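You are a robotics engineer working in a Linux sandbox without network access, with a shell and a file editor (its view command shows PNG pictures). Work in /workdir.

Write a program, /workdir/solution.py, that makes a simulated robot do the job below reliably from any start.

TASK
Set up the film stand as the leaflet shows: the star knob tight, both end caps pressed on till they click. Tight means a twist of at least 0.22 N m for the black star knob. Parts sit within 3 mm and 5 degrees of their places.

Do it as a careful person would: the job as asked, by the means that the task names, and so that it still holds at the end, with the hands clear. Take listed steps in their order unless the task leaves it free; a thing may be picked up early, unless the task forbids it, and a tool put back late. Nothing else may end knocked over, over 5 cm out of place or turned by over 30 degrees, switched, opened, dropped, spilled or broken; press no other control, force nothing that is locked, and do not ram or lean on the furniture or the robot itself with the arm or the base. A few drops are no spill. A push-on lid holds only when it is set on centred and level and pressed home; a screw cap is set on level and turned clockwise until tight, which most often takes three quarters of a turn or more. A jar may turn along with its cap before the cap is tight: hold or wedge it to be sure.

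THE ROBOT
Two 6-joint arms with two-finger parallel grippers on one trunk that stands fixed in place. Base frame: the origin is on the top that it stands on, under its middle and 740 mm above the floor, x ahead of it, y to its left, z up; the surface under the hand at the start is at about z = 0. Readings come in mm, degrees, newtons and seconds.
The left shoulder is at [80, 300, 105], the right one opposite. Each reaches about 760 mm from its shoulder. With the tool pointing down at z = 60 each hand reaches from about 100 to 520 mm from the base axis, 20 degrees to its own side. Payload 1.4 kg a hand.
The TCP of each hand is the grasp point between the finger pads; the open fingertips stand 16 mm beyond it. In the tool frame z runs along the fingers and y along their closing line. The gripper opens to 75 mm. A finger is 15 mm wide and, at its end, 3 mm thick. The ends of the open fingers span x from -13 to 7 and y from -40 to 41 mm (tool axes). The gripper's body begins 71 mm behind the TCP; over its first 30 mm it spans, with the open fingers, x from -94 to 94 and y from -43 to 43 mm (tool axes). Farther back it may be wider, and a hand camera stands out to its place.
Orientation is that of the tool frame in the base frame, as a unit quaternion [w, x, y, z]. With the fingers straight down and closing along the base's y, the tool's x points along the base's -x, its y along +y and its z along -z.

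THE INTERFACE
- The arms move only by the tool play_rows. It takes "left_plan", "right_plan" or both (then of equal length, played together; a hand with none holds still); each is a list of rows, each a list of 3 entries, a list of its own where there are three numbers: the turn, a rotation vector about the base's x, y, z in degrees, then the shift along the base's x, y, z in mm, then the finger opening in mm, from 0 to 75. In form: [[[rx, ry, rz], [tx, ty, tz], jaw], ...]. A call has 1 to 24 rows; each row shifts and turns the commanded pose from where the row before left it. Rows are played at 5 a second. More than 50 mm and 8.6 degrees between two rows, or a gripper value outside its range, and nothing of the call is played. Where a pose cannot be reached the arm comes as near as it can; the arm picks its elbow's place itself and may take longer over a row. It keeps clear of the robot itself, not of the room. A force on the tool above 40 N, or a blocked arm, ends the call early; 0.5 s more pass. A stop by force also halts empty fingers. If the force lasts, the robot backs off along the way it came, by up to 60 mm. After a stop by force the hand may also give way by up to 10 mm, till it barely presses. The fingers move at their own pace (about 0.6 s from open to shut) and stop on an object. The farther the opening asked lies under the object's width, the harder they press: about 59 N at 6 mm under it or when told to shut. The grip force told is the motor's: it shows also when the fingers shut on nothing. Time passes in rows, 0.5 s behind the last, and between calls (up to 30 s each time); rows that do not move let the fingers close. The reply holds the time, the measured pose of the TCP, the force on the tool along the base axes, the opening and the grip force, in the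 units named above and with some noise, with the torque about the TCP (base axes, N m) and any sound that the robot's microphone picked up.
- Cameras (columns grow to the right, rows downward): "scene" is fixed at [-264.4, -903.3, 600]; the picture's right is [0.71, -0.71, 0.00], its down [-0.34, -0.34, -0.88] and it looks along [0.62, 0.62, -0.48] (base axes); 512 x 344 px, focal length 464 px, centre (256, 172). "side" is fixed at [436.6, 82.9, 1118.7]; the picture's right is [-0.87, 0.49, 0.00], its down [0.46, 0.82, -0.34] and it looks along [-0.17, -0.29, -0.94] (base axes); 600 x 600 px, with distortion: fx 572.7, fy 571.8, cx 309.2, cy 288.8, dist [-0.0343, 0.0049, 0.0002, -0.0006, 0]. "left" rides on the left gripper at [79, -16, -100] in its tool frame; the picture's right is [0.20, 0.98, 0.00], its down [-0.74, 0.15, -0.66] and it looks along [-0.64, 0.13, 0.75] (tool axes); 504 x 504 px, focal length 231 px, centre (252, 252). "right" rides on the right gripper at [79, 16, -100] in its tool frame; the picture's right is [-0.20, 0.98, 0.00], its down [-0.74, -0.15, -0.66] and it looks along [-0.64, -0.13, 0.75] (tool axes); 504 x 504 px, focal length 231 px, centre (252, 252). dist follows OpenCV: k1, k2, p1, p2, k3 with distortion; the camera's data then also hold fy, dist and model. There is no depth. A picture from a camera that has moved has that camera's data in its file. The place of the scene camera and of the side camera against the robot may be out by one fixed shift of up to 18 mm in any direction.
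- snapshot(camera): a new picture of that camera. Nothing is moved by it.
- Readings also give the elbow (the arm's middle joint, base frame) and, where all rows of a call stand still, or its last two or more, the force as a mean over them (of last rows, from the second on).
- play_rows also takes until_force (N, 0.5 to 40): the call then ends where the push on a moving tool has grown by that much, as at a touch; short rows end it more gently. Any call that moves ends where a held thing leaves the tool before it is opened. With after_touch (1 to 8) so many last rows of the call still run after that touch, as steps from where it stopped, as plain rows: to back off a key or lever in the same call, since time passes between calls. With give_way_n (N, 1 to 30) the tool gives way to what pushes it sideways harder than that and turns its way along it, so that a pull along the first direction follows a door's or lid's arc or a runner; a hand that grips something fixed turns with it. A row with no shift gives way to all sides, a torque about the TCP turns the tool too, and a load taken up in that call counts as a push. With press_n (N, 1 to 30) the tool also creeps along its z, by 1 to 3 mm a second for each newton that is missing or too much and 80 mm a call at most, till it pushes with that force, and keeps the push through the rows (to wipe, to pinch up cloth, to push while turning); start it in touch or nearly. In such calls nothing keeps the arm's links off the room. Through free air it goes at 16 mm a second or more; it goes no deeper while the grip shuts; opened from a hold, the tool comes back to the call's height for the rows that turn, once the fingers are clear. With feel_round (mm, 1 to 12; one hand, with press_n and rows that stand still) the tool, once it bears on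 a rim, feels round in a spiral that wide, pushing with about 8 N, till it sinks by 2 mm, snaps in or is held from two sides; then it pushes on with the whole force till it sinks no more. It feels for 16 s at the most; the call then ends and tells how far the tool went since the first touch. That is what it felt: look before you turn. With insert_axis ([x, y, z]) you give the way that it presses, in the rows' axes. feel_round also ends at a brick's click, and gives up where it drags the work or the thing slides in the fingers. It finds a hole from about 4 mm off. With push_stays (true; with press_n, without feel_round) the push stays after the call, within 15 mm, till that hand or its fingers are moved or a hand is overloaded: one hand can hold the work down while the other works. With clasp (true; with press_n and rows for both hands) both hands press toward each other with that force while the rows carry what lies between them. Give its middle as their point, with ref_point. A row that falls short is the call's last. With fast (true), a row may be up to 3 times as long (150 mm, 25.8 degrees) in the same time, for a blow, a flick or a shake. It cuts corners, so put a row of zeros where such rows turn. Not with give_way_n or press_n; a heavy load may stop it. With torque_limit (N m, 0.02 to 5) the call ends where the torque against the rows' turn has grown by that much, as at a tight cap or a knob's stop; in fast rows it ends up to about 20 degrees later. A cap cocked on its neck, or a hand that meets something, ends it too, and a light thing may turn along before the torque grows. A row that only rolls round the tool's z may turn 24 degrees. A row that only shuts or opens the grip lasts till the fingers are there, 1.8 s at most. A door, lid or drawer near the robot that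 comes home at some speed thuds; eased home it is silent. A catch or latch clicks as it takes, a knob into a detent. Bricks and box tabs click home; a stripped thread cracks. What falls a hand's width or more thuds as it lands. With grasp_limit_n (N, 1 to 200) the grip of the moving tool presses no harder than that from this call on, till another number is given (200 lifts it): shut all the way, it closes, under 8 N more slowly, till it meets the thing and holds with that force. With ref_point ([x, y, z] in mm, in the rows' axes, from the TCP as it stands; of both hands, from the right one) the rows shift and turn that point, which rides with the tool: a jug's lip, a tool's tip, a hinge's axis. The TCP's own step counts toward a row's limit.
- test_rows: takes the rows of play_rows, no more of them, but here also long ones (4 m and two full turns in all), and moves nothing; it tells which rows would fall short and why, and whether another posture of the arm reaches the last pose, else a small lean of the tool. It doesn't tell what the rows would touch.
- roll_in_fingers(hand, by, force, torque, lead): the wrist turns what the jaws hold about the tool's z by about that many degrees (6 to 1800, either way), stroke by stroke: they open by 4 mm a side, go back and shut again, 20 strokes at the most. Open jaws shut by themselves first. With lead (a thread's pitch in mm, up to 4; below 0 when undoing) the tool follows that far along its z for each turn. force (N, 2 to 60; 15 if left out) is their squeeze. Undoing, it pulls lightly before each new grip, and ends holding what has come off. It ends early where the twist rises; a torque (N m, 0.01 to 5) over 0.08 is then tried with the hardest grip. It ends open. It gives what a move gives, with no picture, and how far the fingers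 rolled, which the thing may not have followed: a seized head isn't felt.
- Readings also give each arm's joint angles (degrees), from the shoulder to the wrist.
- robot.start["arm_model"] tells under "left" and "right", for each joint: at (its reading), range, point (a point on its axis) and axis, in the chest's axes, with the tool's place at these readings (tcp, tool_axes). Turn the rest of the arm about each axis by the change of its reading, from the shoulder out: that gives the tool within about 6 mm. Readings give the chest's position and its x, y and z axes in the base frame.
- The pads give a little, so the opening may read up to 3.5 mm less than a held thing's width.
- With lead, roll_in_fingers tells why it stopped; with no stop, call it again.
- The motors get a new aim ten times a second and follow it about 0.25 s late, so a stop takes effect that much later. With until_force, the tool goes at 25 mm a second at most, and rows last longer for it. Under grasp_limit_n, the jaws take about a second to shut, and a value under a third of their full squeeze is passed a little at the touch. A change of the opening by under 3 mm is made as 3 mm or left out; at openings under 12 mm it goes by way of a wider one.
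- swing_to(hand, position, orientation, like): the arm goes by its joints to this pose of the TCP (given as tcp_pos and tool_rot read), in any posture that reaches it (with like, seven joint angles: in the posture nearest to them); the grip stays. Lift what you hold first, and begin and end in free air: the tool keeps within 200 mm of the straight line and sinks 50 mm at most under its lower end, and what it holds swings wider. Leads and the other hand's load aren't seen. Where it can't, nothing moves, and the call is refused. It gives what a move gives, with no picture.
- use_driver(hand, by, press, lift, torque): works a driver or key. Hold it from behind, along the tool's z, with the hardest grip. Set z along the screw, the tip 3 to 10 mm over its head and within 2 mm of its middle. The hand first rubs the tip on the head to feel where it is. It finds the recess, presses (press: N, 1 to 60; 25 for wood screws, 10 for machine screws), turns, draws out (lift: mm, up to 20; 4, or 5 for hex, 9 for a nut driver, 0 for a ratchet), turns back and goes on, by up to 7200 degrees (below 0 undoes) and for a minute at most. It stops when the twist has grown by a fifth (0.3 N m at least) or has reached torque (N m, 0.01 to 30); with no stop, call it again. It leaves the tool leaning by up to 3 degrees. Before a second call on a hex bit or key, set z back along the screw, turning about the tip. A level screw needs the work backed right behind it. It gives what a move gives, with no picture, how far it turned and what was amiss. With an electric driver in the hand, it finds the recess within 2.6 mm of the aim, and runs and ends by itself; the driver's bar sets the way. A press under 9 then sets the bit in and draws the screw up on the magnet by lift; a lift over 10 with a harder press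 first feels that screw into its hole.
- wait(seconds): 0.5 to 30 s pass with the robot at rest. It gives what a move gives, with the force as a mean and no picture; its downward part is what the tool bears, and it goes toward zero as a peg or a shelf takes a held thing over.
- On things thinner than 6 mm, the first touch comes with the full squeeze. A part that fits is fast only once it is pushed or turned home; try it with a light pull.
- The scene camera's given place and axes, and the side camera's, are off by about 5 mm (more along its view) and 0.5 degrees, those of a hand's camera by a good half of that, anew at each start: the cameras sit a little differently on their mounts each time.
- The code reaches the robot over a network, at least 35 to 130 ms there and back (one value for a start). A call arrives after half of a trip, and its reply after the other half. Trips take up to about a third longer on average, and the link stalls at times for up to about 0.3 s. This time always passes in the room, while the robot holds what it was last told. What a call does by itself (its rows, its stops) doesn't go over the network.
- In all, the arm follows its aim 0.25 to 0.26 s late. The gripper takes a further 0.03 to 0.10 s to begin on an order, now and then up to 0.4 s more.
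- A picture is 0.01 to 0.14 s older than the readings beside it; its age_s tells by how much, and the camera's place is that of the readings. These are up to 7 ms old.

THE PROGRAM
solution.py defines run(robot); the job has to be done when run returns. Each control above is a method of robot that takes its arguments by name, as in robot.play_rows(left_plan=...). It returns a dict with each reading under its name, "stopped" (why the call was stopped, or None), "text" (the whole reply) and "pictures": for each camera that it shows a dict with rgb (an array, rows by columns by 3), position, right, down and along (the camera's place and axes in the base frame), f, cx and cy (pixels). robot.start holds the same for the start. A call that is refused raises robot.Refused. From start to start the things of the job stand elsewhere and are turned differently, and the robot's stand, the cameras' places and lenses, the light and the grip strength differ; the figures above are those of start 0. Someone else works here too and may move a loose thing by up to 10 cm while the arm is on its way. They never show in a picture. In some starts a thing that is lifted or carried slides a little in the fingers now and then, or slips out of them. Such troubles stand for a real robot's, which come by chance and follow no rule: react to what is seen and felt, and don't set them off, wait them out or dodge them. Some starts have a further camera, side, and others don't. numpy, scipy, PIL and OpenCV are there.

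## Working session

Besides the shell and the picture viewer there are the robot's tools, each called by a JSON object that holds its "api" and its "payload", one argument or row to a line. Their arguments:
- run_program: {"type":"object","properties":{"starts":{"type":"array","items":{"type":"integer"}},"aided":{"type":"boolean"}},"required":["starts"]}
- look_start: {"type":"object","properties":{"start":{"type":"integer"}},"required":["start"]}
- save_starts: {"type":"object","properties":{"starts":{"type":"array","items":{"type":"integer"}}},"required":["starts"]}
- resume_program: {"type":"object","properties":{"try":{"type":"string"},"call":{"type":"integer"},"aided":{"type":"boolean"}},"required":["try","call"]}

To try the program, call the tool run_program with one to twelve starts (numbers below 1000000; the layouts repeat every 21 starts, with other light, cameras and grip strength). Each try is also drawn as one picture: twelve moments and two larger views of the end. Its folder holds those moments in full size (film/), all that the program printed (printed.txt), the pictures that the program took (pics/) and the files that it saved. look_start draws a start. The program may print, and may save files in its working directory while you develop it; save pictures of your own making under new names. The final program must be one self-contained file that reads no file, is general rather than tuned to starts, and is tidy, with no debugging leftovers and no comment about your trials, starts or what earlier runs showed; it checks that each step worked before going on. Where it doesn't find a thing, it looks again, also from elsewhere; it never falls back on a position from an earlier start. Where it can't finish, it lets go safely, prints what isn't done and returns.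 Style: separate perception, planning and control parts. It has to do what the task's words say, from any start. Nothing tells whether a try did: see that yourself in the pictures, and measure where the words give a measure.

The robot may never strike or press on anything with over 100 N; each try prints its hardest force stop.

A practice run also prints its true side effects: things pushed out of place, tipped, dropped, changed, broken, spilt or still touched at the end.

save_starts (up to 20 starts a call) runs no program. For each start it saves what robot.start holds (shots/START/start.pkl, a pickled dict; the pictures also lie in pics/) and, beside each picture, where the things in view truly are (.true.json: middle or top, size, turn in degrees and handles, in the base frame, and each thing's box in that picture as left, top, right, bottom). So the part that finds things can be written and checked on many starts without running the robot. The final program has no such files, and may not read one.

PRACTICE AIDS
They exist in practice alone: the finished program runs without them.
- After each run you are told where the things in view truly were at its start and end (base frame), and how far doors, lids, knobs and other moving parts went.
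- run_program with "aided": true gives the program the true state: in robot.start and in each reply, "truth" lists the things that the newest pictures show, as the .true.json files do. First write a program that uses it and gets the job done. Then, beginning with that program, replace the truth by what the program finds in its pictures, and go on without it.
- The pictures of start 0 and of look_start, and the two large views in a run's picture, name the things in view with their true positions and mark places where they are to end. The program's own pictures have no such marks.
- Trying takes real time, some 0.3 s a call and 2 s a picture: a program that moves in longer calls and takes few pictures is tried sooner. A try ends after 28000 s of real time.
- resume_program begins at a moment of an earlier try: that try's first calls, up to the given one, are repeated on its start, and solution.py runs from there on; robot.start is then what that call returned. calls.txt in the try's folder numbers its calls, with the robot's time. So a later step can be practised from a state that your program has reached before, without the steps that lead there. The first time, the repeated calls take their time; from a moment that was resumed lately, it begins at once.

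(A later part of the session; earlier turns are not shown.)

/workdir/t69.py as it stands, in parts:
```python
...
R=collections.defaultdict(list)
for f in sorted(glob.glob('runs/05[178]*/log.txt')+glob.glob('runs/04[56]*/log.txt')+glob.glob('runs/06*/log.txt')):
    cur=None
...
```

{"api": "run_program", "payload": {
  "starts": [600,601,602,603,604,605,606,607,608,609,610,611]
}}

```text
start 600: the program ran to its end; ended at 683 s after 399 calls; force stops 0; side effects: none; picture: runs/061_start600/film.png
truly, at the start (base frame, mm): cork brake disc middle [496.0, 259.0, 5.0], turned 18.0 degrees; red core plug middle [304.0, 263.0, 15.0], turned 29.0 degrees; black film roll middle [516.0, 453.0, 30.0], turned 21.0 degrees; yellow core plug middle [520.0, 126.0, 15.0], turned 78.0 degrees; steel pressure ring middle [365.0, 400.0, 5.0], turned -62.0 degrees; white guide roller middle [237.0, -84.0, 50.0], turned 148.0 degrees; white guide roller middle [387.0, 39.0, 38.0], turned 32.0 degrees; tie bar middle [181.0, 239.0, 5.0], turned -159.0 degrees; black star knob middle [347.0, -225.0, 12.0], turned -49.0 degrees; green end cap middle [217.0, 51.0, 8.0], turned 42.0 degrees; green end cap middle [137.0, 33.0, 8.0], turned -146.0 degrees; roller holder middle [216.0, -72.0, 20.0], turned -136.0 degrees; leaflet middle [585.0, -51.0, 133.0], turned -134.0 degrees
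truly, at the end (base frame, mm): cork brake disc middle [403.0, 163.0, 17.0], turned 5.0 degrees; red core plug middle [403.0, 163.0, 37.0], turned 4.0 degrees; black film roll middle [403.0, 164.0, 62.0], turned -15.0 degrees; yellow core plug middle [403.0, 163.0, 87.0], turned 51.0 degrees; steel pressure ring middle [402.0, 163.0, 107.0], turned -97.0 degrees; white guide roller middle [325.0, 56.0, 50.0], turned 155.0 degrees; white guide roller middle [329.0, 117.0, 50.0], turned 22.0 degrees; tie bar middle [327.0, 87.0, 92.0], turned 87.0 degrees; black star knob middle [403.0, 163.0, 124.0], turned -47.0 degrees; green end cap middle [325.0, 57.0, 106.0], turned 69.0 degrees; green end cap middle [329.0, 117.0, 106.0], turned -119.0 degrees; roller holder middle [216.0, -72.0, 20.0], turned -136.0 degrees

start 601: the program ran to its end; ended at 758 s after 425 calls; force stops 0; side effects: none; picture: runs/061_start601/film.png
truly, at the start (base frame, mm): cork brake disc middle [227.0, 266.0, 5.0], turned 145.0 degrees; red core plug middle [330.0, 409.0, 15.0], turned -174.0 degrees; black film roll middle [352.0, 547.0, 30.0], turned 76.0 degrees; yellow core plug middle [234.0, 474.0, 15.0], turned 76.0 degrees; steel pressure ring middle [454.0, 564.0, 5.0], turned -147.0 degrees; white guide roller middle [350.0, -160.0, 38.0], turned 111.0 degrees; white guide roller middle [363.0, 10.0, 11.0], turned 109.0 degrees; tie bar middle [480.0, -89.0, 5.0], turned -9.0 degrees; black star knob middle [221.0, 141.0, 12.0], turned -62.0 degrees; green end cap middle [281.0, 141.0, 8.0], turned 96.0 degrees; green end cap middle [326.0, -43.0, 8.0], turned -72.0 degrees; roller holder middle [427.0, 33.0, 20.0], turned -72.0 degrees
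truly, at the end (base frame, mm): cork brake disc middle [370.0, 300.0, 17.0], turned 117.0 degrees; red core plug middle [369.0, 301.0, 37.0], turned 130.0 degrees; black film roll middle [369.0, 300.0, 62.0], turned 30.0 degrees; yellow core plug middle [370.0, 300.0, 87.0], turned 26.0 degrees; steel pressure ring middle [370.0, 300.0, 107.0], turned 175.0 degrees; white guide roller middle [350.0, 216.0, 50.0], turned 153.0 degrees; white guide roller middle [390.0, 170.0, 50.0], turned -122.0 degrees; tie bar middle [370.0, 192.0, 92.0], turned 131.0 degrees; black star knob middle [370.0, 300.0, 124.0], turned 26.0 degrees; green end cap middle [390.0, 170.0, 106.0], turned 99.0 degrees; green end cap middle [350.0, 215.0, 106.0], turned -85.0 degrees; leaflet middle [605.0, 282.0, 133.0], turned -94.0 degrees; roller holder middle [427.0, 33.0, 20.0], turned -72.0 degrees
Setback: the green end cap is not where it was.

start 602: the program ran to its end; ended at 717 s after 402 calls; force stops 0; side effects: none; picture: runs/061_start602/film.png
truly, at the start (base frame, mm): cork brake disc middle [442.0, 46.0, 5.0], turned 152.0 degrees; red core plug middle [429.0, 146.0, 15.0], turned 39.0 degrees; black film roll middle [231.0, 114.0, 30.0], turned 87.0 degrees; yellow core plug middle [146.0, -104.0, 15.0], turned -95.0 degrees; steel pressure ring middle [284.0, -95.0, 5.0], turned -143.0 degrees; white guide roller middle [458.0, -163.0, 38.0], turned 3.0 degrees; white guide roller middle [376.0, -312.0, 50.0], turned 154.0 degrees; tie bar middle [522.0, -667.0, 5.0], turned 80.0 degrees; black star knob middle [393.0, -595.0, 12.0], turned 19.0 degrees; green end cap middle [390.0, -101.0, 8.0], turned 38.0 degrees; green end cap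 middle [244.0, -446.0, 8.0], turned -37.0 degrees; roller holder middle [420.0, -485.0, 20.0], turned -90.0 degrees
truly, at the end (base frame, mm): cork brake disc middle [369.0, -200.0, 17.0], turned 118.0 degrees; red core plug middle [369.0, -200.0, 37.0], turned -4.0 degrees; black film roll middle [369.0, -201.0, 62.0], turned 28.0 degrees; yellow core plug middle [370.0, -201.0, 87.0], turned -150.0 degrees; steel pressure ring middle [370.0, -201.0, 107.0], turned -175.0 degrees; white guide roller middle [350.0, -285.0, 50.0], turned -34.0 degrees; white guide roller middle [390.0, -330.0, 50.0], turned -148.0 degrees; tie bar middle [370.0, -308.0, 92.0], turned 133.0 degrees; black star knob middle [370.0, -200.0, 124.0], turned 104.0 degrees; green end cap middle [350.0, -285.0, 106.0], turned 5.0 degrees; green end cap middle [390.0, -330.0, 106.0], turned -1.0 degrees; roller holder middle [420.0, -485.0, 20.0], turned -90.0 degrees; leaflet middle [622.0, -282.0, 133.0], turned -92.0 degrees

start 603: the program ran to its end; ended at 767 s after 425 calls; force stops 0; side effects: none; picture: runs/061_start603/film.png
truly, at the start (base frame, mm): cork brake disc middle [322.0, 265.0, 5.0], turned 102.0 degrees; red core plug middle [535.0, 234.0, 15.0], turned 157.0 degrees; black film roll middle [587.0, 314.0, 30.0], turned -175.0 degrees; yellow core plug middle [241.0, 365.0, 15.0], turned -54.0 degrees; steel pressure ring middle [646.0, 420.0, 5.0], turned 8.0 degrees; white guide roller middle [132.0, -103.0, 38.0], turned 8.0 degrees; white guide roller middle [91.0, -50.0, 38.0], turned 30.0 degrees; tie bar middle [360.0, -19.0, 5.0], turned 30.0 degrees; black star knob middle [314.0, -189.0, 12.0], turned 99.0 degrees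; green end cap middle [431.0, 36.0, 8.0], turned -139.0 degrees; green end cap middle [176.0, -178.0, 8.0], turned 137.0 degrees; roller holder middle [237.0, -74.0, 20.0], turned -135.0 degrees; leaflet middle [553.0, -40.0, 133.0], turned -132.0 degrees
truly, at the end (base frame, mm): cork brake disc middle [403.0, 163.0, 17.0], turned 89.0 degrees; red core plug middle [402.0, 163.0, 37.0], turned 101.0 degrees; black film roll middle [402.0, 163.0, 62.0], turned 166.0 degrees; yellow core plug middle [402.0, 162.0, 87.0], turned -123.0 degrees; steel pressure ring middle [403.0, 162.0, 107.0], turned -26.0 degrees; white guide roller middle [329.0, 117.0, 50.0], turned 53.0 degrees; white guide roller middle [325.0, 56.0, 50.0], turned 66.0 degrees; tie bar middle [326.0, 87.0, 92.0], turned -93.0 degrees; black star knob middle [403.0, 163.0, 124.0], turned -105.0 degrees; green end cap middle [329.0, 117.0, 106.0], turned 147.0 degrees; green end cap middle [325.0, 57.0, 106.0], turned 177.0 degrees; roller holder middle [237.0, -74.0, 20.0], turned -135.0 degrees
Setback: the steel pressure ring slipped out of the fingers.

start 604: the program ran to its end; ended at 777 s after 448 calls; force stops 0; side effects: none; picture: runs/061_start604/film.png
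truly, at the start (base frame, mm): cork brake disc middle [482.0, 83.0, 5.0], turned 116.0 degrees; red core plug middle [651.0, 247.0, 15.0], turned -156.0 degrees; black film roll middle [436.0, 418.0, 30.0], turned -16.0 degrees; yellow core plug middle [284.0, 227.0, 15.0], turned -117.0 degrees; steel pressure ring middle [533.0, 390.0, 5.0], turned -151.0 degrees; white guide roller middle [113.0, -113.0, 38.0], turned -106.0 degrees; white guide roller middle [277.0, 95.0, 50.0], turned -74.0 degrees; tie bar middle [166.0, 188.0, 5.0], turned -180.0 degrees; black star knob middle [290.0, -229.0, 12.0], turned 156.0 degrees; green end cap middle [106.0, 105.0, 8.0], turned -134.0 degrees; green end cap middle [339.0, -41.0, 8.0], turned -180.0 degrees; roller holder middle [237.0, -74.0, 20.0], turned -135.0 degrees; leaflet middle [563.0, -69.0, 133.0], turned -136.0 degrees
truly, at the end (base frame, mm): cork brake disc middle [403.0, 162.0, 17.0], turned 93.0 degrees; red core plug middle [403.0, 163.0, 37.0], turned -169.0 degrees; black film roll middle [403.0, 163.0, 62.0], turned -52.0 degrees; yellow core plug middle [403.0, 163.0, 87.0], turned -118.0 degrees; steel pressure ring middle [403.0, 163.0, 107.0], turned 179.0 degrees; white guide roller middle [325.0, 57.0, 50.0], turned -71.0 degrees; white guide roller middle [329.0, 116.0, 50.0], turned 12.0 degrees; tie bar middle [327.0, 86.0, 92.0], turned 88.0 degrees; black star knob middle [403.0, 163.0, 124.0], turned -138.0 degrees; green end cap middle [325.0, 57.0, 106.0], turned -121.0 degrees; green end cap middle [329.0, 117.0, 106.0], turned -178.0 degrees; roller holder middle [237.0, -74.0, 20.0], turned -135.0 degrees; leaflet middle [563.0, -69.0, 133.0], turned -136.0 degrees

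start 605: the program ran to its end; ended at 754 s after 399 calls; force stops 0; side effects: none; picture: runs/061_start605/film.png
truly, at the start (base frame, mm): cork brake disc middle [236.0, -126.0, 5.0], turned 140.0 degrees; red core plug middle [163.0, -214.0, 15.0], turned -84.0 degrees; black film roll middle [164.0, 25.0, 30.0], turned 127.0 degrees; yellow core plug middle [394.0, -49.0, 15.0], turned -46.0 degrees; steel pressure ring middle [185.0, -77.0, 5.0], turned -168.0 degrees; white guide roller middle [352.0, -188.0, 50.0], turned -68.0 degrees; white guide roller middle [478.0, -190.0, 38.0], turned 83.0 degrees; tie bar middle [249.0, -260.0, 5.0], turned 4.0 degrees; black star knob middle [565.0, -538.0, 12.0], turned -82.0 degrees; green end cap middle [481.0, -352.0, 8.0], turned 17.0 degrees; green end cap middle [700.0, -390.0, 8.0], turned 78.0 degrees; roller holder middle [569.0, -329.0, 20.0], turned -45.0 degrees; leaflet middle [632.0, -58.0, 133.0], turned -51.0 degrees
truly, at the end (base frame, mm): cork brake disc middle [332.0, -163.0, 17.0], turned 43.0 degrees; red core plug middle [332.0, -162.0, 37.0], turned -52.0 degrees; black film roll middle [332.0, -162.0, 62.0], turned 81.0 degrees; yellow core plug middle [332.0, -162.0, 87.0], turned -56.0 degrees; steel pressure ring middle [332.0, -162.0, 107.0], turned 158.0 degrees; white guide roller middle [378.0, -237.0, 50.0], turned 165.0 degrees; white guide roller middle [439.0, -240.0, 50.0], turned 127.0 degrees; tie bar middle [408.0, -239.0, 92.0], turned -3.0 degrees; black star knob middle [332.0, -163.0, 124.0], turned -39.0 degrees; green end cap middle [378.0, -237.0, 106.0], turned 35.0 degrees; green end cap middle [438.0, -240.0, 106.0], turned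 66.0 degrees; roller holder middle [569.0, -329.0, 20.0], turned -45.0 degrees

start 606: the program ran to its end; ended at 656 s after 366 calls; force stops 0; side effects: none; picture: runs/061_start606/film.png
truly, at the start (base frame, mm): cork brake disc middle [356.0, 434.0, 5.0], turned 73.0 degrees; red core plug middle [437.0, 541.0, 15.0], turned 108.0 degrees; black film roll middle [228.0, 291.0, 30.0], turned 10.0 degrees; yellow core plug middle [314.0, 626.0, 15.0], turned -132.0 degrees; steel pressure ring middle [470.0, 359.0, 5.0], turned 171.0 degrees; white guide roller middle [487.0, -15.0, 38.0], turned 134.0 degrees; white guide roller middle [391.0, 110.0, 38.0], turned 65.0 degrees; tie bar middle [248.0, 148.0, 5.0], turned 153.0 degrees; black star knob middle [406.0, -153.0, 12.0], turned -151.0 degrees; green end cap middle [495.0, 168.0, 8.0], turned -10.0 degrees; green end cap middle [260.0, 42.0, 8.0], turned 40.0 degrees; leaflet middle [630.0, 191.0, 133.0], turned -94.0 degrees; roller holder middle [420.0, 15.0, 20.0], turned -90.0 degrees
truly, at the end (base frame, mm): cork brake disc middle [370.0, 300.0, 17.0], turned 45.0 degrees; red core plug middle [370.0, 300.0, 37.0], turned 71.0 degrees; black film roll middle [370.0, 300.0, 62.0], turned -21.0 degrees; yellow core plug middle [370.0, 299.0, 87.0], turned 172.0 degrees; steel pressure ring middle [370.0, 301.0, 107.0], turned -170.0 degrees; white guide roller middle [390.0, 170.0, 50.0], turned 151.0 degrees; white guide roller middle [349.0, 215.0, 50.0], turned 60.0 degrees; tie bar middle [370.0, 192.0, 92.0], turned 132.0 degrees; black star knob middle [370.0, 300.0, 124.0], turned -164.0 degrees; green end cap middle [390.0, 170.0, 106.0], turned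 63.0 degrees; green end cap middle [350.0, 215.0, 106.0], turned 74.0 degrees; roller holder middle [420.0, 15.0, 20.0], turned -90.0 degrees; leaflet middle [630.0, 191.0, 133.0], turned -94.0 degrees

start 607: the program ran to its end; ended at 799 s after 438 calls; force stops 0; side effects: none; picture: runs/061_start607/film.png
truly, at the start (base frame, mm): cork brake disc middle [499.0, 417.0, 5.0], turned 60.0 degrees; red core plug middle [751.0, 280.0, 15.0], turned 161.0 degrees; black film roll middle [515.0, 148.0, 30.0], turned -128.0 degrees; yellow core plug middle [674.0, 458.0, 15.0], turned -119.0 degrees; steel pressure ring middle [315.0, 296.0, 5.0], turned 43.0 degrees; white guide roller middle [403.0, 205.0, 50.0], turned -168.0 degrees; white guide roller middle [436.0, 55.0, 38.0], turned 135.0 degrees; tie bar middle [354.0, -167.0, 5.0], turned -143.0 degrees; black star knob middle [223.0, -186.0, 12.0], turned -170.0 degrees; green end cap middle [230.0, 132.0, 8.0], turned 3.0 degrees; green end cap middle [139.0, 76.0, 8.0], turned 113.0 degrees; roller holder middle [272.0, -39.0, 20.0], turned -135.0 degrees; leaflet middle [598.0, -8.0, 133.0], turned -138.0 degrees
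truly, at the end (base frame, mm): cork brake disc middle [439.0, 198.0, 17.0], turned 25.0 degrees; red core plug middle [438.0, 198.0, 37.0], turned 143.0 degrees; black film roll middle [438.0, 198.0, 62.0], turned -158.0 degrees; yellow core plug middle [438.0, 197.0, 87.0], turned -153.0 degrees; steel pressure ring middle [439.0, 197.0, 107.0], turned 25.0 degrees; white guide roller middle [364.0, 152.0, 50.0], turned 174.0 degrees; white guide roller middle [360.0, 92.0, 50.0], turned 120.0 degrees; tie bar middle [362.0, 123.0, 92.0], turned -93.0 degrees; black star knob middle [438.0, 198.0, 124.0], turned -57.0 degrees; green end cap middle [364.0, 152.0, 106.0], turned 14.0 degrees; green end cap middle [361.0, 92.0, 106.0], turned 151.0 degrees; roller holder middle [272.0, -39.0, 20.0], turned -135.0 degrees

start 608: the program ran to its end; ended at 718 s after 390 calls; force stops 0; side effects: none; picture: runs/061_start608/film.png
truly, at the start (base frame, mm): cork brake disc middle [283.0, -61.0, 5.0], turned -166.0 degrees; red core plug middle [106.0, -58.0, 15.0], turned 118.0 degrees; black film roll middle [254.0, 177.0, 30.0], turned 20.0 degrees; yellow core plug middle [481.0, -165.0, 15.0], turned 96.0 degrees; steel pressure ring middle [456.0, 5.0, 5.0], turned 119.0 degrees; white guide roller middle [319.0, -266.0, 50.0], turned 156.0 degrees; white guide roller middle [484.0, -467.0, 38.0], turned -26.0 degrees; tie bar middle [182.0, -386.0, 5.0], turned -109.0 degrees; black star knob middle [448.0, -588.0, 12.0], turned 10.0 degrees; green end cap middle [223.0, -272.0, 8.0], turned -108.0 degrees; green end cap middle [261.0, -477.0, 8.0], turned -15.0 degrees; roller holder middle [420.0, -485.0, 20.0], turned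 -90.0 degrees
truly, at the end (base frame, mm): cork brake disc middle [370.0, -200.0, 17.0], turned 158.0 degrees; red core plug middle [370.0, -201.0, 37.0], turned 67.0 degrees; black film roll middle [370.0, -200.0, 62.0], turned -51.0 degrees; yellow core plug middle [370.0, -200.0, 87.0], turned 30.0 degrees; steel pressure ring middle [370.0, -200.0, 107.0], turned 87.0 degrees; white guide roller middle [390.0, -330.0, 50.0], turned -169.0 degrees; white guide roller middle [350.0, -285.0, 50.0], turned -24.0 degrees; tie bar middle [370.0, -307.0, 92.0], turned -48.0 degrees; black star knob middle [370.0, -200.0, 124.0], turned 103.0 degrees; green end cap middle [390.0, -330.0, 106.0], turned -89.0 degrees; green end cap middle [350.0, -285.0, 106.0], turned 22.0 degrees; roller holder middle [420.0, -485.0, 20.0], turned -90.0 degrees; leaflet middle [629.0, -272.0, 133.0], turned -90.0 degrees

start 609: the program ran to its end; ended at 637 s after 365 calls; force stops 0; side effects: none; picture: runs/061_start609/film.png
truly, at the start (base frame, mm): cork brake disc middle [344.0, 16.0, 5.0], turned -126.0 degrees; red core plug middle [520.0, 46.0, 15.0], turned 92.0 degrees; black film roll middle [454.0, -71.0, 30.0], turned 80.0 degrees; yellow core plug middle [146.0, -27.0, 15.0], turned 171.0 degrees; steel pressure ring middle [390.0, 150.0, 5.0], turned -4.0 degrees; white guide roller middle [481.0, -252.0, 38.0], turned 125.0 degrees; white guide roller middle [253.0, -227.0, 38.0], turned -173.0 degrees; tie bar middle [238.0, -198.0, 5.0], turned 162.0 degrees; black star knob middle [371.0, -678.0, 12.0], turned -105.0 degrees; green end cap middle [250.0, -327.0, 8.0], turned -105.0 degrees; green end cap middle [266.0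, -587.0, 8.0], turned 151.0 degrees; roller holder middle [420.0, -485.0, 20.0], turned -90.0 degrees; leaflet middle [634.0, -231.0, 133.0], turned -97.0 degrees
truly, at the end (base frame, mm): cork brake disc middle [370.0, -200.0, 17.0], turned -161.0 degrees; red core plug middle [370.0, -200.0, 37.0], turned 82.0 degrees; black film roll middle [370.0, -201.0, 62.0], turned 62.0 degrees; yellow core plug middle [370.0, -201.0, 87.0], turned 110.0 degrees; steel pressure ring middle [369.0, -200.0, 107.0], turned -45.0 degrees; white guide roller middle [350.0, -285.0, 50.0], turned 101.0 degrees; white guide roller middle [390.0, -329.0, 50.0], turned 119.0 degrees; tie bar middle [370.0, -308.0, 92.0], turned 132.0 degrees; black star knob middle [370.0, -200.0, 124.0], turned -43.0 degrees; green end cap middle [390.0, -330.0, 106.0], turned -69.0 degrees; green end cap middle [350.0, -285.0, 106.0], turned -159.0 degrees; roller holder middle [420.0, -485.0, 20.0], turned -90.0 degrees; leaflet middle [634.0, -231.0, 133.0], turned -97.0 degrees

start 610: the program ran to its end; ended at 649 s after 369 calls; force stops 0; side effects: none; picture: runs/061_start610/film.png
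truly, at the start (base frame, mm): cork brake disc middle [293.0, 310.0, 5.0], turned 6.0 degrees; red core plug middle [486.0, 294.0, 15.0], turned -19.0 degrees; black film roll middle [547.0, 211.0, 30.0], turned -84.0 degrees; yellow core plug middle [452.0, 451.0, 15.0], turned -29.0 degrees; steel pressure ring middle [622.0, 317.0, 5.0], turned 42.0 degrees; white guide roller middle [210.0, 186.0, 38.0], turned 149.0 degrees; white guide roller middle [71.0, -120.0, 38.0], turned -44.0 degrees; tie bar middle [265.0, 181.0, 5.0], turned 21.0 degrees; black star knob middle [156.0, -18.0, 12.0], turned 85.0 degrees; green end cap middle [190.0, 134.0, 8.0], turned 80.0 degrees; green end cap middle [75.0, 42.0, 8.0], turned -118.0 degrees; roller holder middle [237.0, -74.0, 20.0], turned -135.0 degrees; leaflet middle [501.0, -92.0, 133.0], turned -131.0 degrees
truly, at the end (base frame, mm): cork brake disc middle [402.0, 163.0, 17.0], turned -14.0 degrees; red core plug middle [402.0, 162.0, 37.0], turned -66.0 degrees; black film roll middle [403.0, 162.0, 62.0], turned -92.0 degrees; yellow core plug middle [403.0, 162.0, 87.0], turned -68.0 degrees; steel pressure ring middle [403.0, 163.0, 107.0], turned 23.0 degrees; white guide roller middle [328.0, 117.0, 50.0], turned 137.0 degrees; white guide roller middle [325.0, 56.0, 50.0], turned 11.0 degrees; tie bar middle [327.0, 87.0, 92.0], turned -94.0 degrees; black star knob middle [403.0, 163.0, 124.0], turned -164.0 degrees; green end cap middle [329.0, 117.0, 106.0], turned 84.0 degrees; green end cap middle [325.0, 57.0, 106.0], turned -58.0 degrees; roller holder middle [237.0, -74.0, 20.0], turned -135.0 degrees; leaflet middle [501.0, -92.0, 133.0], turned -131.0 degrees

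start 611: the program ran to its end; ended at 780 s after 427 calls; force stops 0; side effects: none; picture: runs/061_start611/film.png
truly, at the start (base frame, mm): cork brake disc middle [432.0, 309.0, 5.0], turned -12.0 degrees; red core plug middle [381.0, 420.0, 15.0], turned 63.0 degrees; black film roll middle [669.0, 431.0, 30.0], turned -75.0 degrees; yellow core plug middle [286.0, 287.0, 15.0], turned -15.0 degrees; steel pressure ring middle [481.0, 558.0, 5.0], turned -4.0 degrees; white guide roller middle [123.0, -3.0, 38.0], turned -147.0 degrees; white guide roller middle [384.0, 134.0, 50.0], turned 15.0 degrees; tie bar middle [139.0, 118.0, 5.0], turned 74.0 degrees; black star knob middle [52.0, -89.0, 12.0], turned 53.0 degrees; green end cap middle [356.0, -150.0, 8.0], turned -95.0 degrees; green end cap middle [289.0, -156.0, 8.0], turned -44.0 degrees; roller holder middle [237.0, -74.0, 20.0], turned -135.0 degrees; leaflet middle [560.0, 0.0, 133.0], turned -130.0 degrees
truly, at the end (base frame, mm): cork brake disc middle [403.0, 163.0, 17.0], turned -31.0 degrees; red core plug middle [402.0, 162.0, 37.0], turned -7.0 degrees; black film roll middle [402.0, 162.0, 62.0], turned -133.0 degrees; yellow core plug middle [402.0, 162.0, 87.0], turned -33.0 degrees; steel pressure ring middle [403.0, 162.0, 107.0], turned -35.0 degrees; white guide roller middle [325.0, 56.0, 50.0], turned -103.0 degrees; white guide roller middle [328.0, 116.0, 50.0], turned -71.0 degrees; tie bar middle [327.0, 87.0, 92.0], turned 86.0 degrees; black star knob middle [403.0, 163.0, 124.0], turned 72.0 degrees; green end cap middle [325.0, 57.0, 106.0], turned -66.0 degrees; green end cap middle [329.0, 117.0, 106.0], turned -20.0 degrees; roller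 holder middle [237.0, -74.0, 20.0], turned -135.0 degrees
Setback: the black film roll can't be taken as planned.
```

```bash
cd /workdir; sed "s#glob.glob('runs/05\[178\]\*/log.txt')+glob.glob('runs/04\[56\]\*/log.txt')+glob.glob('runs/06\*/log.txt')#glob.glob('runs/061*/log.txt')#" t69.py > t75.py; python -W ignore t75.py; echo; python -W ignore t69.py | tail -8; cat hooks.py | head -120
```

```text
cork brake disc 12 z [-0.1  0.3  0.8] drift x [-1.2 -0.2  1. ] z [-0.7 -0.2  0.9] stopped first 0 [] free [5.4 5.5 7.5 9.8]
red core plug 12 z [0.1 0.4 1.4] drift x [-1.9 -0.6  0.6] z [-0.4  0.2  1.1] stopped first 0 [] free [6.9 7.2 8.3 9.4]
black film roll 12 z [-1.5 -0.6  0. ] drift x [-3.1 -1.1  0.2] z [-1.3  0.2  0.7] stopped first 0 [] free [6.5 6.8 8.3 9.4]
yellow core plug 12 z [-0.9 -0.3  0.4] drift x [-0.6 -0.2  0.8] z [-0.2  0.3  0.6] stopped first 0 [] free [ 6.3  6.4  7.8 10. ]
steel pressure ring 12 z [-1.   0.4  1.2] drift x [-1.8 -0.5  1. ] z [-1.1  0.2  2.5] stopped first 1 [1.7] free [5.7 6.  7.8 9.9]
black star knob 12 z [-1.1 -0.3  1.4] drift x [-3.  -0.8  0.6] z [-0.9  0.1  1.7] stopped first 10  free [6.4 6.4 6.6 6.8]
white guide roller 24 z [-0.6  0.2 11.9] drift x [-1.1 -0.5  0.2] z [-1.7 -0.   1.9] stopped first 0 [] free [ 6.1  6.8  8.2 10. ]
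tie bar 12 z [-0.5  0.   0.7] drift x [-0.9  0.5  1.2] z [-2.7 -0.3  1. ] stopped first 3 [-3.4 -0.4 -0.1] free [6.4 6.6 7.7 9.8]
green end cap 24 z [-0.7  0.2  0.5] drift x [-0.6  0.4  1.4] z [-1.8 -0.9 -0.1] stopped first 5 [-1.5 -1.1 -0.6  1.4  3. ] free [5.7 6.3 7.7 9.3]
snap [ 8.8  9.7 10.5 10.9 11.4 12.2 12.3]
[-0.5  0.2 11.1] [[ 1.  -0.4 -0.3]
 [-0.4  1.   0.2]
 [-0.3  0.2  1. ]]

white guide roller 140 z [-0.6  0.1 11.6] drift x [-2.2 -0.5  0.7] z [-1.6 -0.1  2.4] stopped first 6 [-2.4 -1.9 -0.9  0.1  0.8  3.1] free [ 5.8  6.5  8.1 10.1]
tie bar 70 z [-1.   0.3  1. ] drift x [-2.2 -0.5  1.2] z [-1.3  0.2  1.4] stopped first 14 [-3.4 -1.2 -0.4 -0.4 -0.2 -0.2 -0.1 -0.1 -0.   0.2  0.5  0.7  0.8  1.1] free [5.2 6.4 8.  9.8]
green end cap 148 z [-2.8 -1.7  0.3] drift x [-2.7 -1.1  0.9] z [-1.2  0.6  1.8] stopped first 66 [-1.5 -1.1 -0.6  1.1  1.4  1.5  1.7  2.   2.2  2.2  2.2  2.2  2.4  2.4  2.5  2.5  2.5  2.6  2.7  2.7  2.8  2.8  2.9  2.9  2.9  3.   3.   3.   3.   3.   3.   3.1  3.2  3.2  3.3  3.3  3.3  3.3  3.4
  3.4  3.4  3.5  3.6  3.7  3.7  3.8  3.8  3.9  3.9  4.   4.   4.1  4.1  4.2  4.2  4.2  4.4  4.5  4.6  4.6  4.6  4.8  5.1  5.1  5.1  5.6] free [2.5 5.7 7.6 9.4]
snap [ 8.8 10.6 11.6 13.  13.9 15.1 18.4]
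[-0.8  0.3 11.6] [[ 1.  -0.7 -0.6]
 [-0.7  1.   0.5]
 [-0.6  0.5  1. ]]


# ---- development hooks
import pickle as _pk, time as _t, traceback as _tb
np.set_printoptions(suppress=True, precision=2, linewidth=200)
_F = None; _PICS = []; _R = {}
def L(*a):
    print(f"[{_R.get('n',0)} {_R.get('t',0):.0f}s]", *a, file=_F, flush=True)
class _Robot:
    def __init__(s, r): s.r, s.start, s.Refused = r, r.start, r.Refused; _R['n'] = 0
    def __getattr__(s, n):
        def f(**k):
            r = getattr(s.r, n)(**k); _R['n'] += 1; _R['t'] = r.get('time_s', _R.get('t', 0))
            if 'truth' in r: _R['truth'] = r['truth']
            if n == 'play_rows':
                h = 'left' if 'left_plan' in k else 'right'; rows = k[h + '_plan']
                odd = [l[:150] for l in r['text'].split('\n') if not l.startswith(('time_s', 'left_', 'right_', 'chest', 'truth')) and 'joints allow' not in l]
                o = {a: b for a, b in k.items() if 'plan' not in a and a != 'insert_axis'}
                if odd or o or _R.get('v'): L('ODD' if odd else '  ', h[0], len(rows), np.sum([x[1] for x in rows], 0).round(1), o, r[h + '_tcp_pos'], 'F', r[h + '_ft_force'], 'M', r[h + '_moment'], 'w', r[h + '_gripper_width'], odd)
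            return r
        return f
def _wrap(cls, name, after):
    old = getattr(cls, name)
    def f(self, *a, **k):
        r = old(self, *a, **k); after(self, r, *a, **k); return r
    setattr(cls, name, f)
Picture.rgb = property(lambda p: balanced(p.raw, p.cast))
def _keep(tag, picture, view, thing_kind, pose, fit=None):
    if not _R.get('live'): return
    if not hasattr(picture, 'file'): _R['k'] = _R.get('k', 0) + 1; picture.file = f"b{_R['k']}.png"; cv2.imwrite(picture.file, picture.rgb.clip(0, 255).round().astype(np.uint8))
    _PICS.append(dict(n=_R.get('n', 0), tag=tag, hand=picture.hand, file=picture.file, f=picture.focal, c=picture.centre, joints=picture.joints, jaw=picture.jaw, camera=view, kind=thing_kind.name, pose=pose))
def _obs(S, r, p, t, *a, **k):
    _keep('obs', p, S.calibration.camera(p), t.kind, r.pose if r else t.pose, r)
    if S.wall: L('obs', t.kind.name, r and f's{r.support:.2f} sh{r.share:.2f} {r.pose[:3, 3].round(1)}', t.place.round(1))
_wrap(Scene, 'observe', _obs)
def _sl(S, r, p, kind, pose):
    T = S.calibration.tool(p.hand, p.joints); _keep('load', p, S.calibration.camera(p), kind, r.pose if r else T @ pose)
    if r: L('load', kind.name, f's{r.support:.2f} sh{r.share:.2f}', 'shift', difference(inverse(T) @ r.pose, pose).round(1), 'at', apply(inverse(S.stand.pose), r.pose[:3, 3]))
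    else: L('load NOT SEEN')
_wrap(Scene, 'see_load', _sl)
def _ck(S, r, p, t, cov, h=0):
    if cov[2, 2] > 4:
        _keep('check', p, S.calibration.camera(p), t.kind, r.pose if r else t.pose); L('seat', h, t.kind.name, r and f's{r.support:.2f} sh{r.share:.2f} n{r.count} {(r.pose[:3, 3] - t.place).round(1)}')
    elif r and r.share > .7 and (r.support < .5 or norm(r.pose[:3, 3] - t.place) > 4):
        _keep('review', p, S.calibration.camera(p), t.kind, r.pose); L('review', t.kind.name, f's{r.support:.2f} tint{r.tint:.2f} {(r.pose[:3, 3] - t.place).round(1)}')
_wrap(Scene, 'check', _ck)
_wrap(Scene, 'lose', lambda S, r, t, w: L('LOSE', t.kind.name, w))
def _fp(S, r, fresh, *a, **k):
    L('parts', len(S.things), [k.name for k in S.missing()], *(f'| {t.kind.name} {t.middle.round()} a{t.angle:.0f}{"!" * bool(t.askew)} q{t.quality:.2f} {_tr(t)}' for t in r if len(r) < 5))
    for t in r[:2]:
        for p in fresh[-2:]: _keep('found', p, S.calibration.camera(p), t.kind, t.pose)
_wrap(Scene, 'reconsider', lambda S, r, t, P: (L('parts', len(S.things), [k.name for k in S.missing()], *(f'| {x.kind.name} {x.middle.round()} a{x.angle:.0f}{"!" * bool(x.askew)} q{x.quality:.2f} {_tr(x)}' for x in S.things[-1:] if x.kind is t.kind and t not in S.phantoms), '| again'), [_keep('found', p, S.calibration.camera(p), t.kind, (t if t in S.phantoms else S.things[-1]).pose) for p in P]))
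def _tr(t):
    x = true_of(t.kind, t.middle); return f"TRUE {x['centre']} a{x['tilt']}" if x else ''
_wrap(Scene, 'find_parts', _fp)
def _la(J, r, *a):
    if r: _keep('look', r, J.calibration.camera(r), STAND, J.scene.stand.pose); L('look', r.hand, r.joints.round())
_wrap(Job, 'look', _la)
_oi = Job.inspect
def _insp(J, t): save_state(J, 'inspect', kind=t.kind.name, index=J.scene.things.index(t)); _oi(J, t); save_state(J, 'inspected', truth=true_of(t.kind, t.middle), kind=t.kind.name)
Job.inspect = _insp
_wrap(Planner, 'next_transfer', lambda P, r, t, s=None: L('PLAN', r and f'{r.thing.kind.name} {r.thing.place} {r.hand} tilt {angle_between(r.place.pose[:3, 2], -UP):.0f} cost {r.cost:.1f} lift {r.place.away[2]:.0f}/{r.seat.rise:.0f} back {norm(r.pick.away[:2]):.0f} skew {r.grip.skew} from {r.thing.angle:.0f}deg/tool {angle_between(r.pick.pose[:3, 2], -UP):.0f}' + ('' if r.seat is s else f' PARK {r.seat.pose[:3, 3]} at {angle_between(r.seat.pose[:3, 2], UP):.0f}deg')))
_wrap(Planner, 'drag', lambda P, r, t: L('PLAN drag', t.kind.name, t.middle.round(), r and (r.hand, r.move.round(), round(angle_between(r.touch.pose[:3, 2], -UP)))))
_wrap(Arm, 'grip', lambda A, r, jaw, **k: jaw == 0 and L('grip', A.width))
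_wrap(Job, 'sunk', lambda J, r, a, s, seated: L('sunk', round(r, 1), difference(a.tool, seated)[:2]))
_si = Setback.__init__
Setback.__init__ = lambda s, *a: (_si(s, *a), L('SETBACK', *a))[0]
_KN = {k.name: k for k in LOOSE_KINDS + (STAND, LEAFLET)}
def save_state(J, tag, **extra):
    S = J.scene; C = S.calibration
    T = [S.stand, S.leaflet] + S.things + [a.load.thing for a in J.arms.values() if a.load]
    T += [t for t in C.things if t not in T]
    d = dict(T=[(t.kind.name, t.pose, t.quality, t.fitted, t.stay, t.askew) for t in T], n=len(S.things), tracked=[T.index(t) for t in C.things], cov=C.cov, errors=C.errors, traces=S.traces,
             casts={h: a.cast for h, a in J.arms.items()}, tones=S.tones, wall=S.wall, bare=np.packbits(S.bare), arms={h: (a.mount, a.jaw, a.load and (T.index(a.load.thing), a.load.pose, a.load.width), a.reading, a.width, {k: a.lens[k] for k in ('f', 'cx', 'cy')}) for h, a in J.arms.items()}, extra=extra)
    _pk.dump(d, open(f"state{_R['n']}.pkl", 'wb')); L('STATE', tag)
def load_state(robot, path, n=None):
    import glob; d = _pk.load(open(glob.glob(path)[0], 'rb')); init = Arm.__init__
    def fake(a, robot, hand, cal):
        a.robot, a.hand, a.calibration, a.clicked = robot, hand, cal, False; a.mount, a.jaw, a.load, a.reading, a.width, a.lens = d['arms'][hand]
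        a.cast = d.get('casts', {}).get(hand, 1.0); a.lens['rgb'] = np.zeros((504, 504, 3), np.uint8); a.joints = solve_joints(hand, a.reading)
        if robot.start and 'left_tcp_pos' in robot.start: a.read(robot.start)
    Arm.__init__ = fake; J = Job(robot); Arm.__init__ = init; S = J.scene; C = S.calibration
    T = [Thing(_KN[n], *x) for n, *x in d['T']]; S.stand, S.leaflet, S.things = T[0], T[1], T[2:2 + d['n']]
    C.things, C.cov, C.errors = [T[i] for i in d['tracked']], d['cov'], d['errors']; S.tones, S.wall, S.traces = d['tones'], d['wall'], d['traces']
    if len(C.errors['left']) == 15:
        C.errors = {h: np.insert(e, [9] * 3, 0) for h, e in C.errors.items()}; at = [9] * 3 + [24] * 3; C.cov = np.insert(np.insert(C.cov, at, 0, 0), at, 0, 1)
    S.cells = np.stack(np.meshgrid(np.arange(-150, 950, 5.0), np.arange(-900, 900, 5.0), [0.0], indexing="ij"), -1)[:, :, 0]
    S.bare = np.unpackbits(d['bare'])[:S.cells[..., 0].size].reshape(S.cells.shape[:2]).astype(bool)
    for a in J.arms.values():
        if a.load: a.load = Load(T[a.load[0]], a.load[1], a.width)
    J.planner.choose_rests()
    _R['n'] = n or int(path.split('state')[-1][:-4])
    return J, d['extra']
def go_on(robot, path):
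    J, _ = load_state(robot, path); k = sum(t.fitted for t in J.scene.things)
    for step in STEPS[k:]: J.insist(step)
    J.withdraw()
_wrap(Job, 'survey', lambda J, r: save_state(J, 'survey'))
_wrap(Job, 'fit', lambda J, r, s: save_state(J, 'fitted ' + s.kind.name))
_wrap(Job, 'take', lambda J, r, w: save_state(J, 'taken ' + w.thing.kind.name))
_wrap(Job, 'recover', lambda J, r: save_state(J, 'recovered'))
_run = run
def run(robot):
    global _F
    _F = open('log.txt', 'w'); t = _t.time(); _PICS.clear(); _R['live'] = 1
    try: _run(_Robot(robot))
    except Exception: L(_tb.format_exc()); print(_tb.format_exc()[-150:])
    _pk.dump(_PICS, open('pics.pkl', 'wb')); import resource; L('real', round(_t.time() - t), 'cpu', round(_t.process_time()), 'MB', resource.getrusage(0).ru_maxrss // 1024); _F.close()
# ---- deliberate drops for testing the recovery
_rng = np.random.default_rng(1)
def inject(choose):
    """choose(kind) -> fraction of the carry at which to open the fingers, or None"""
    send, above = Arm.send, Job.carry
    def go_above(J, arm, option):
        _R['drop'] = choose(arm.load.thing.kind)
        _R['goal'] = (shift(option.away) @ option.pose)[:3, 3]
        try: above(J, arm, option)
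        finally: _R['drop'] = None
    def f(arm, rows, **o):
        if _R.get('drop') and arm.load:
```

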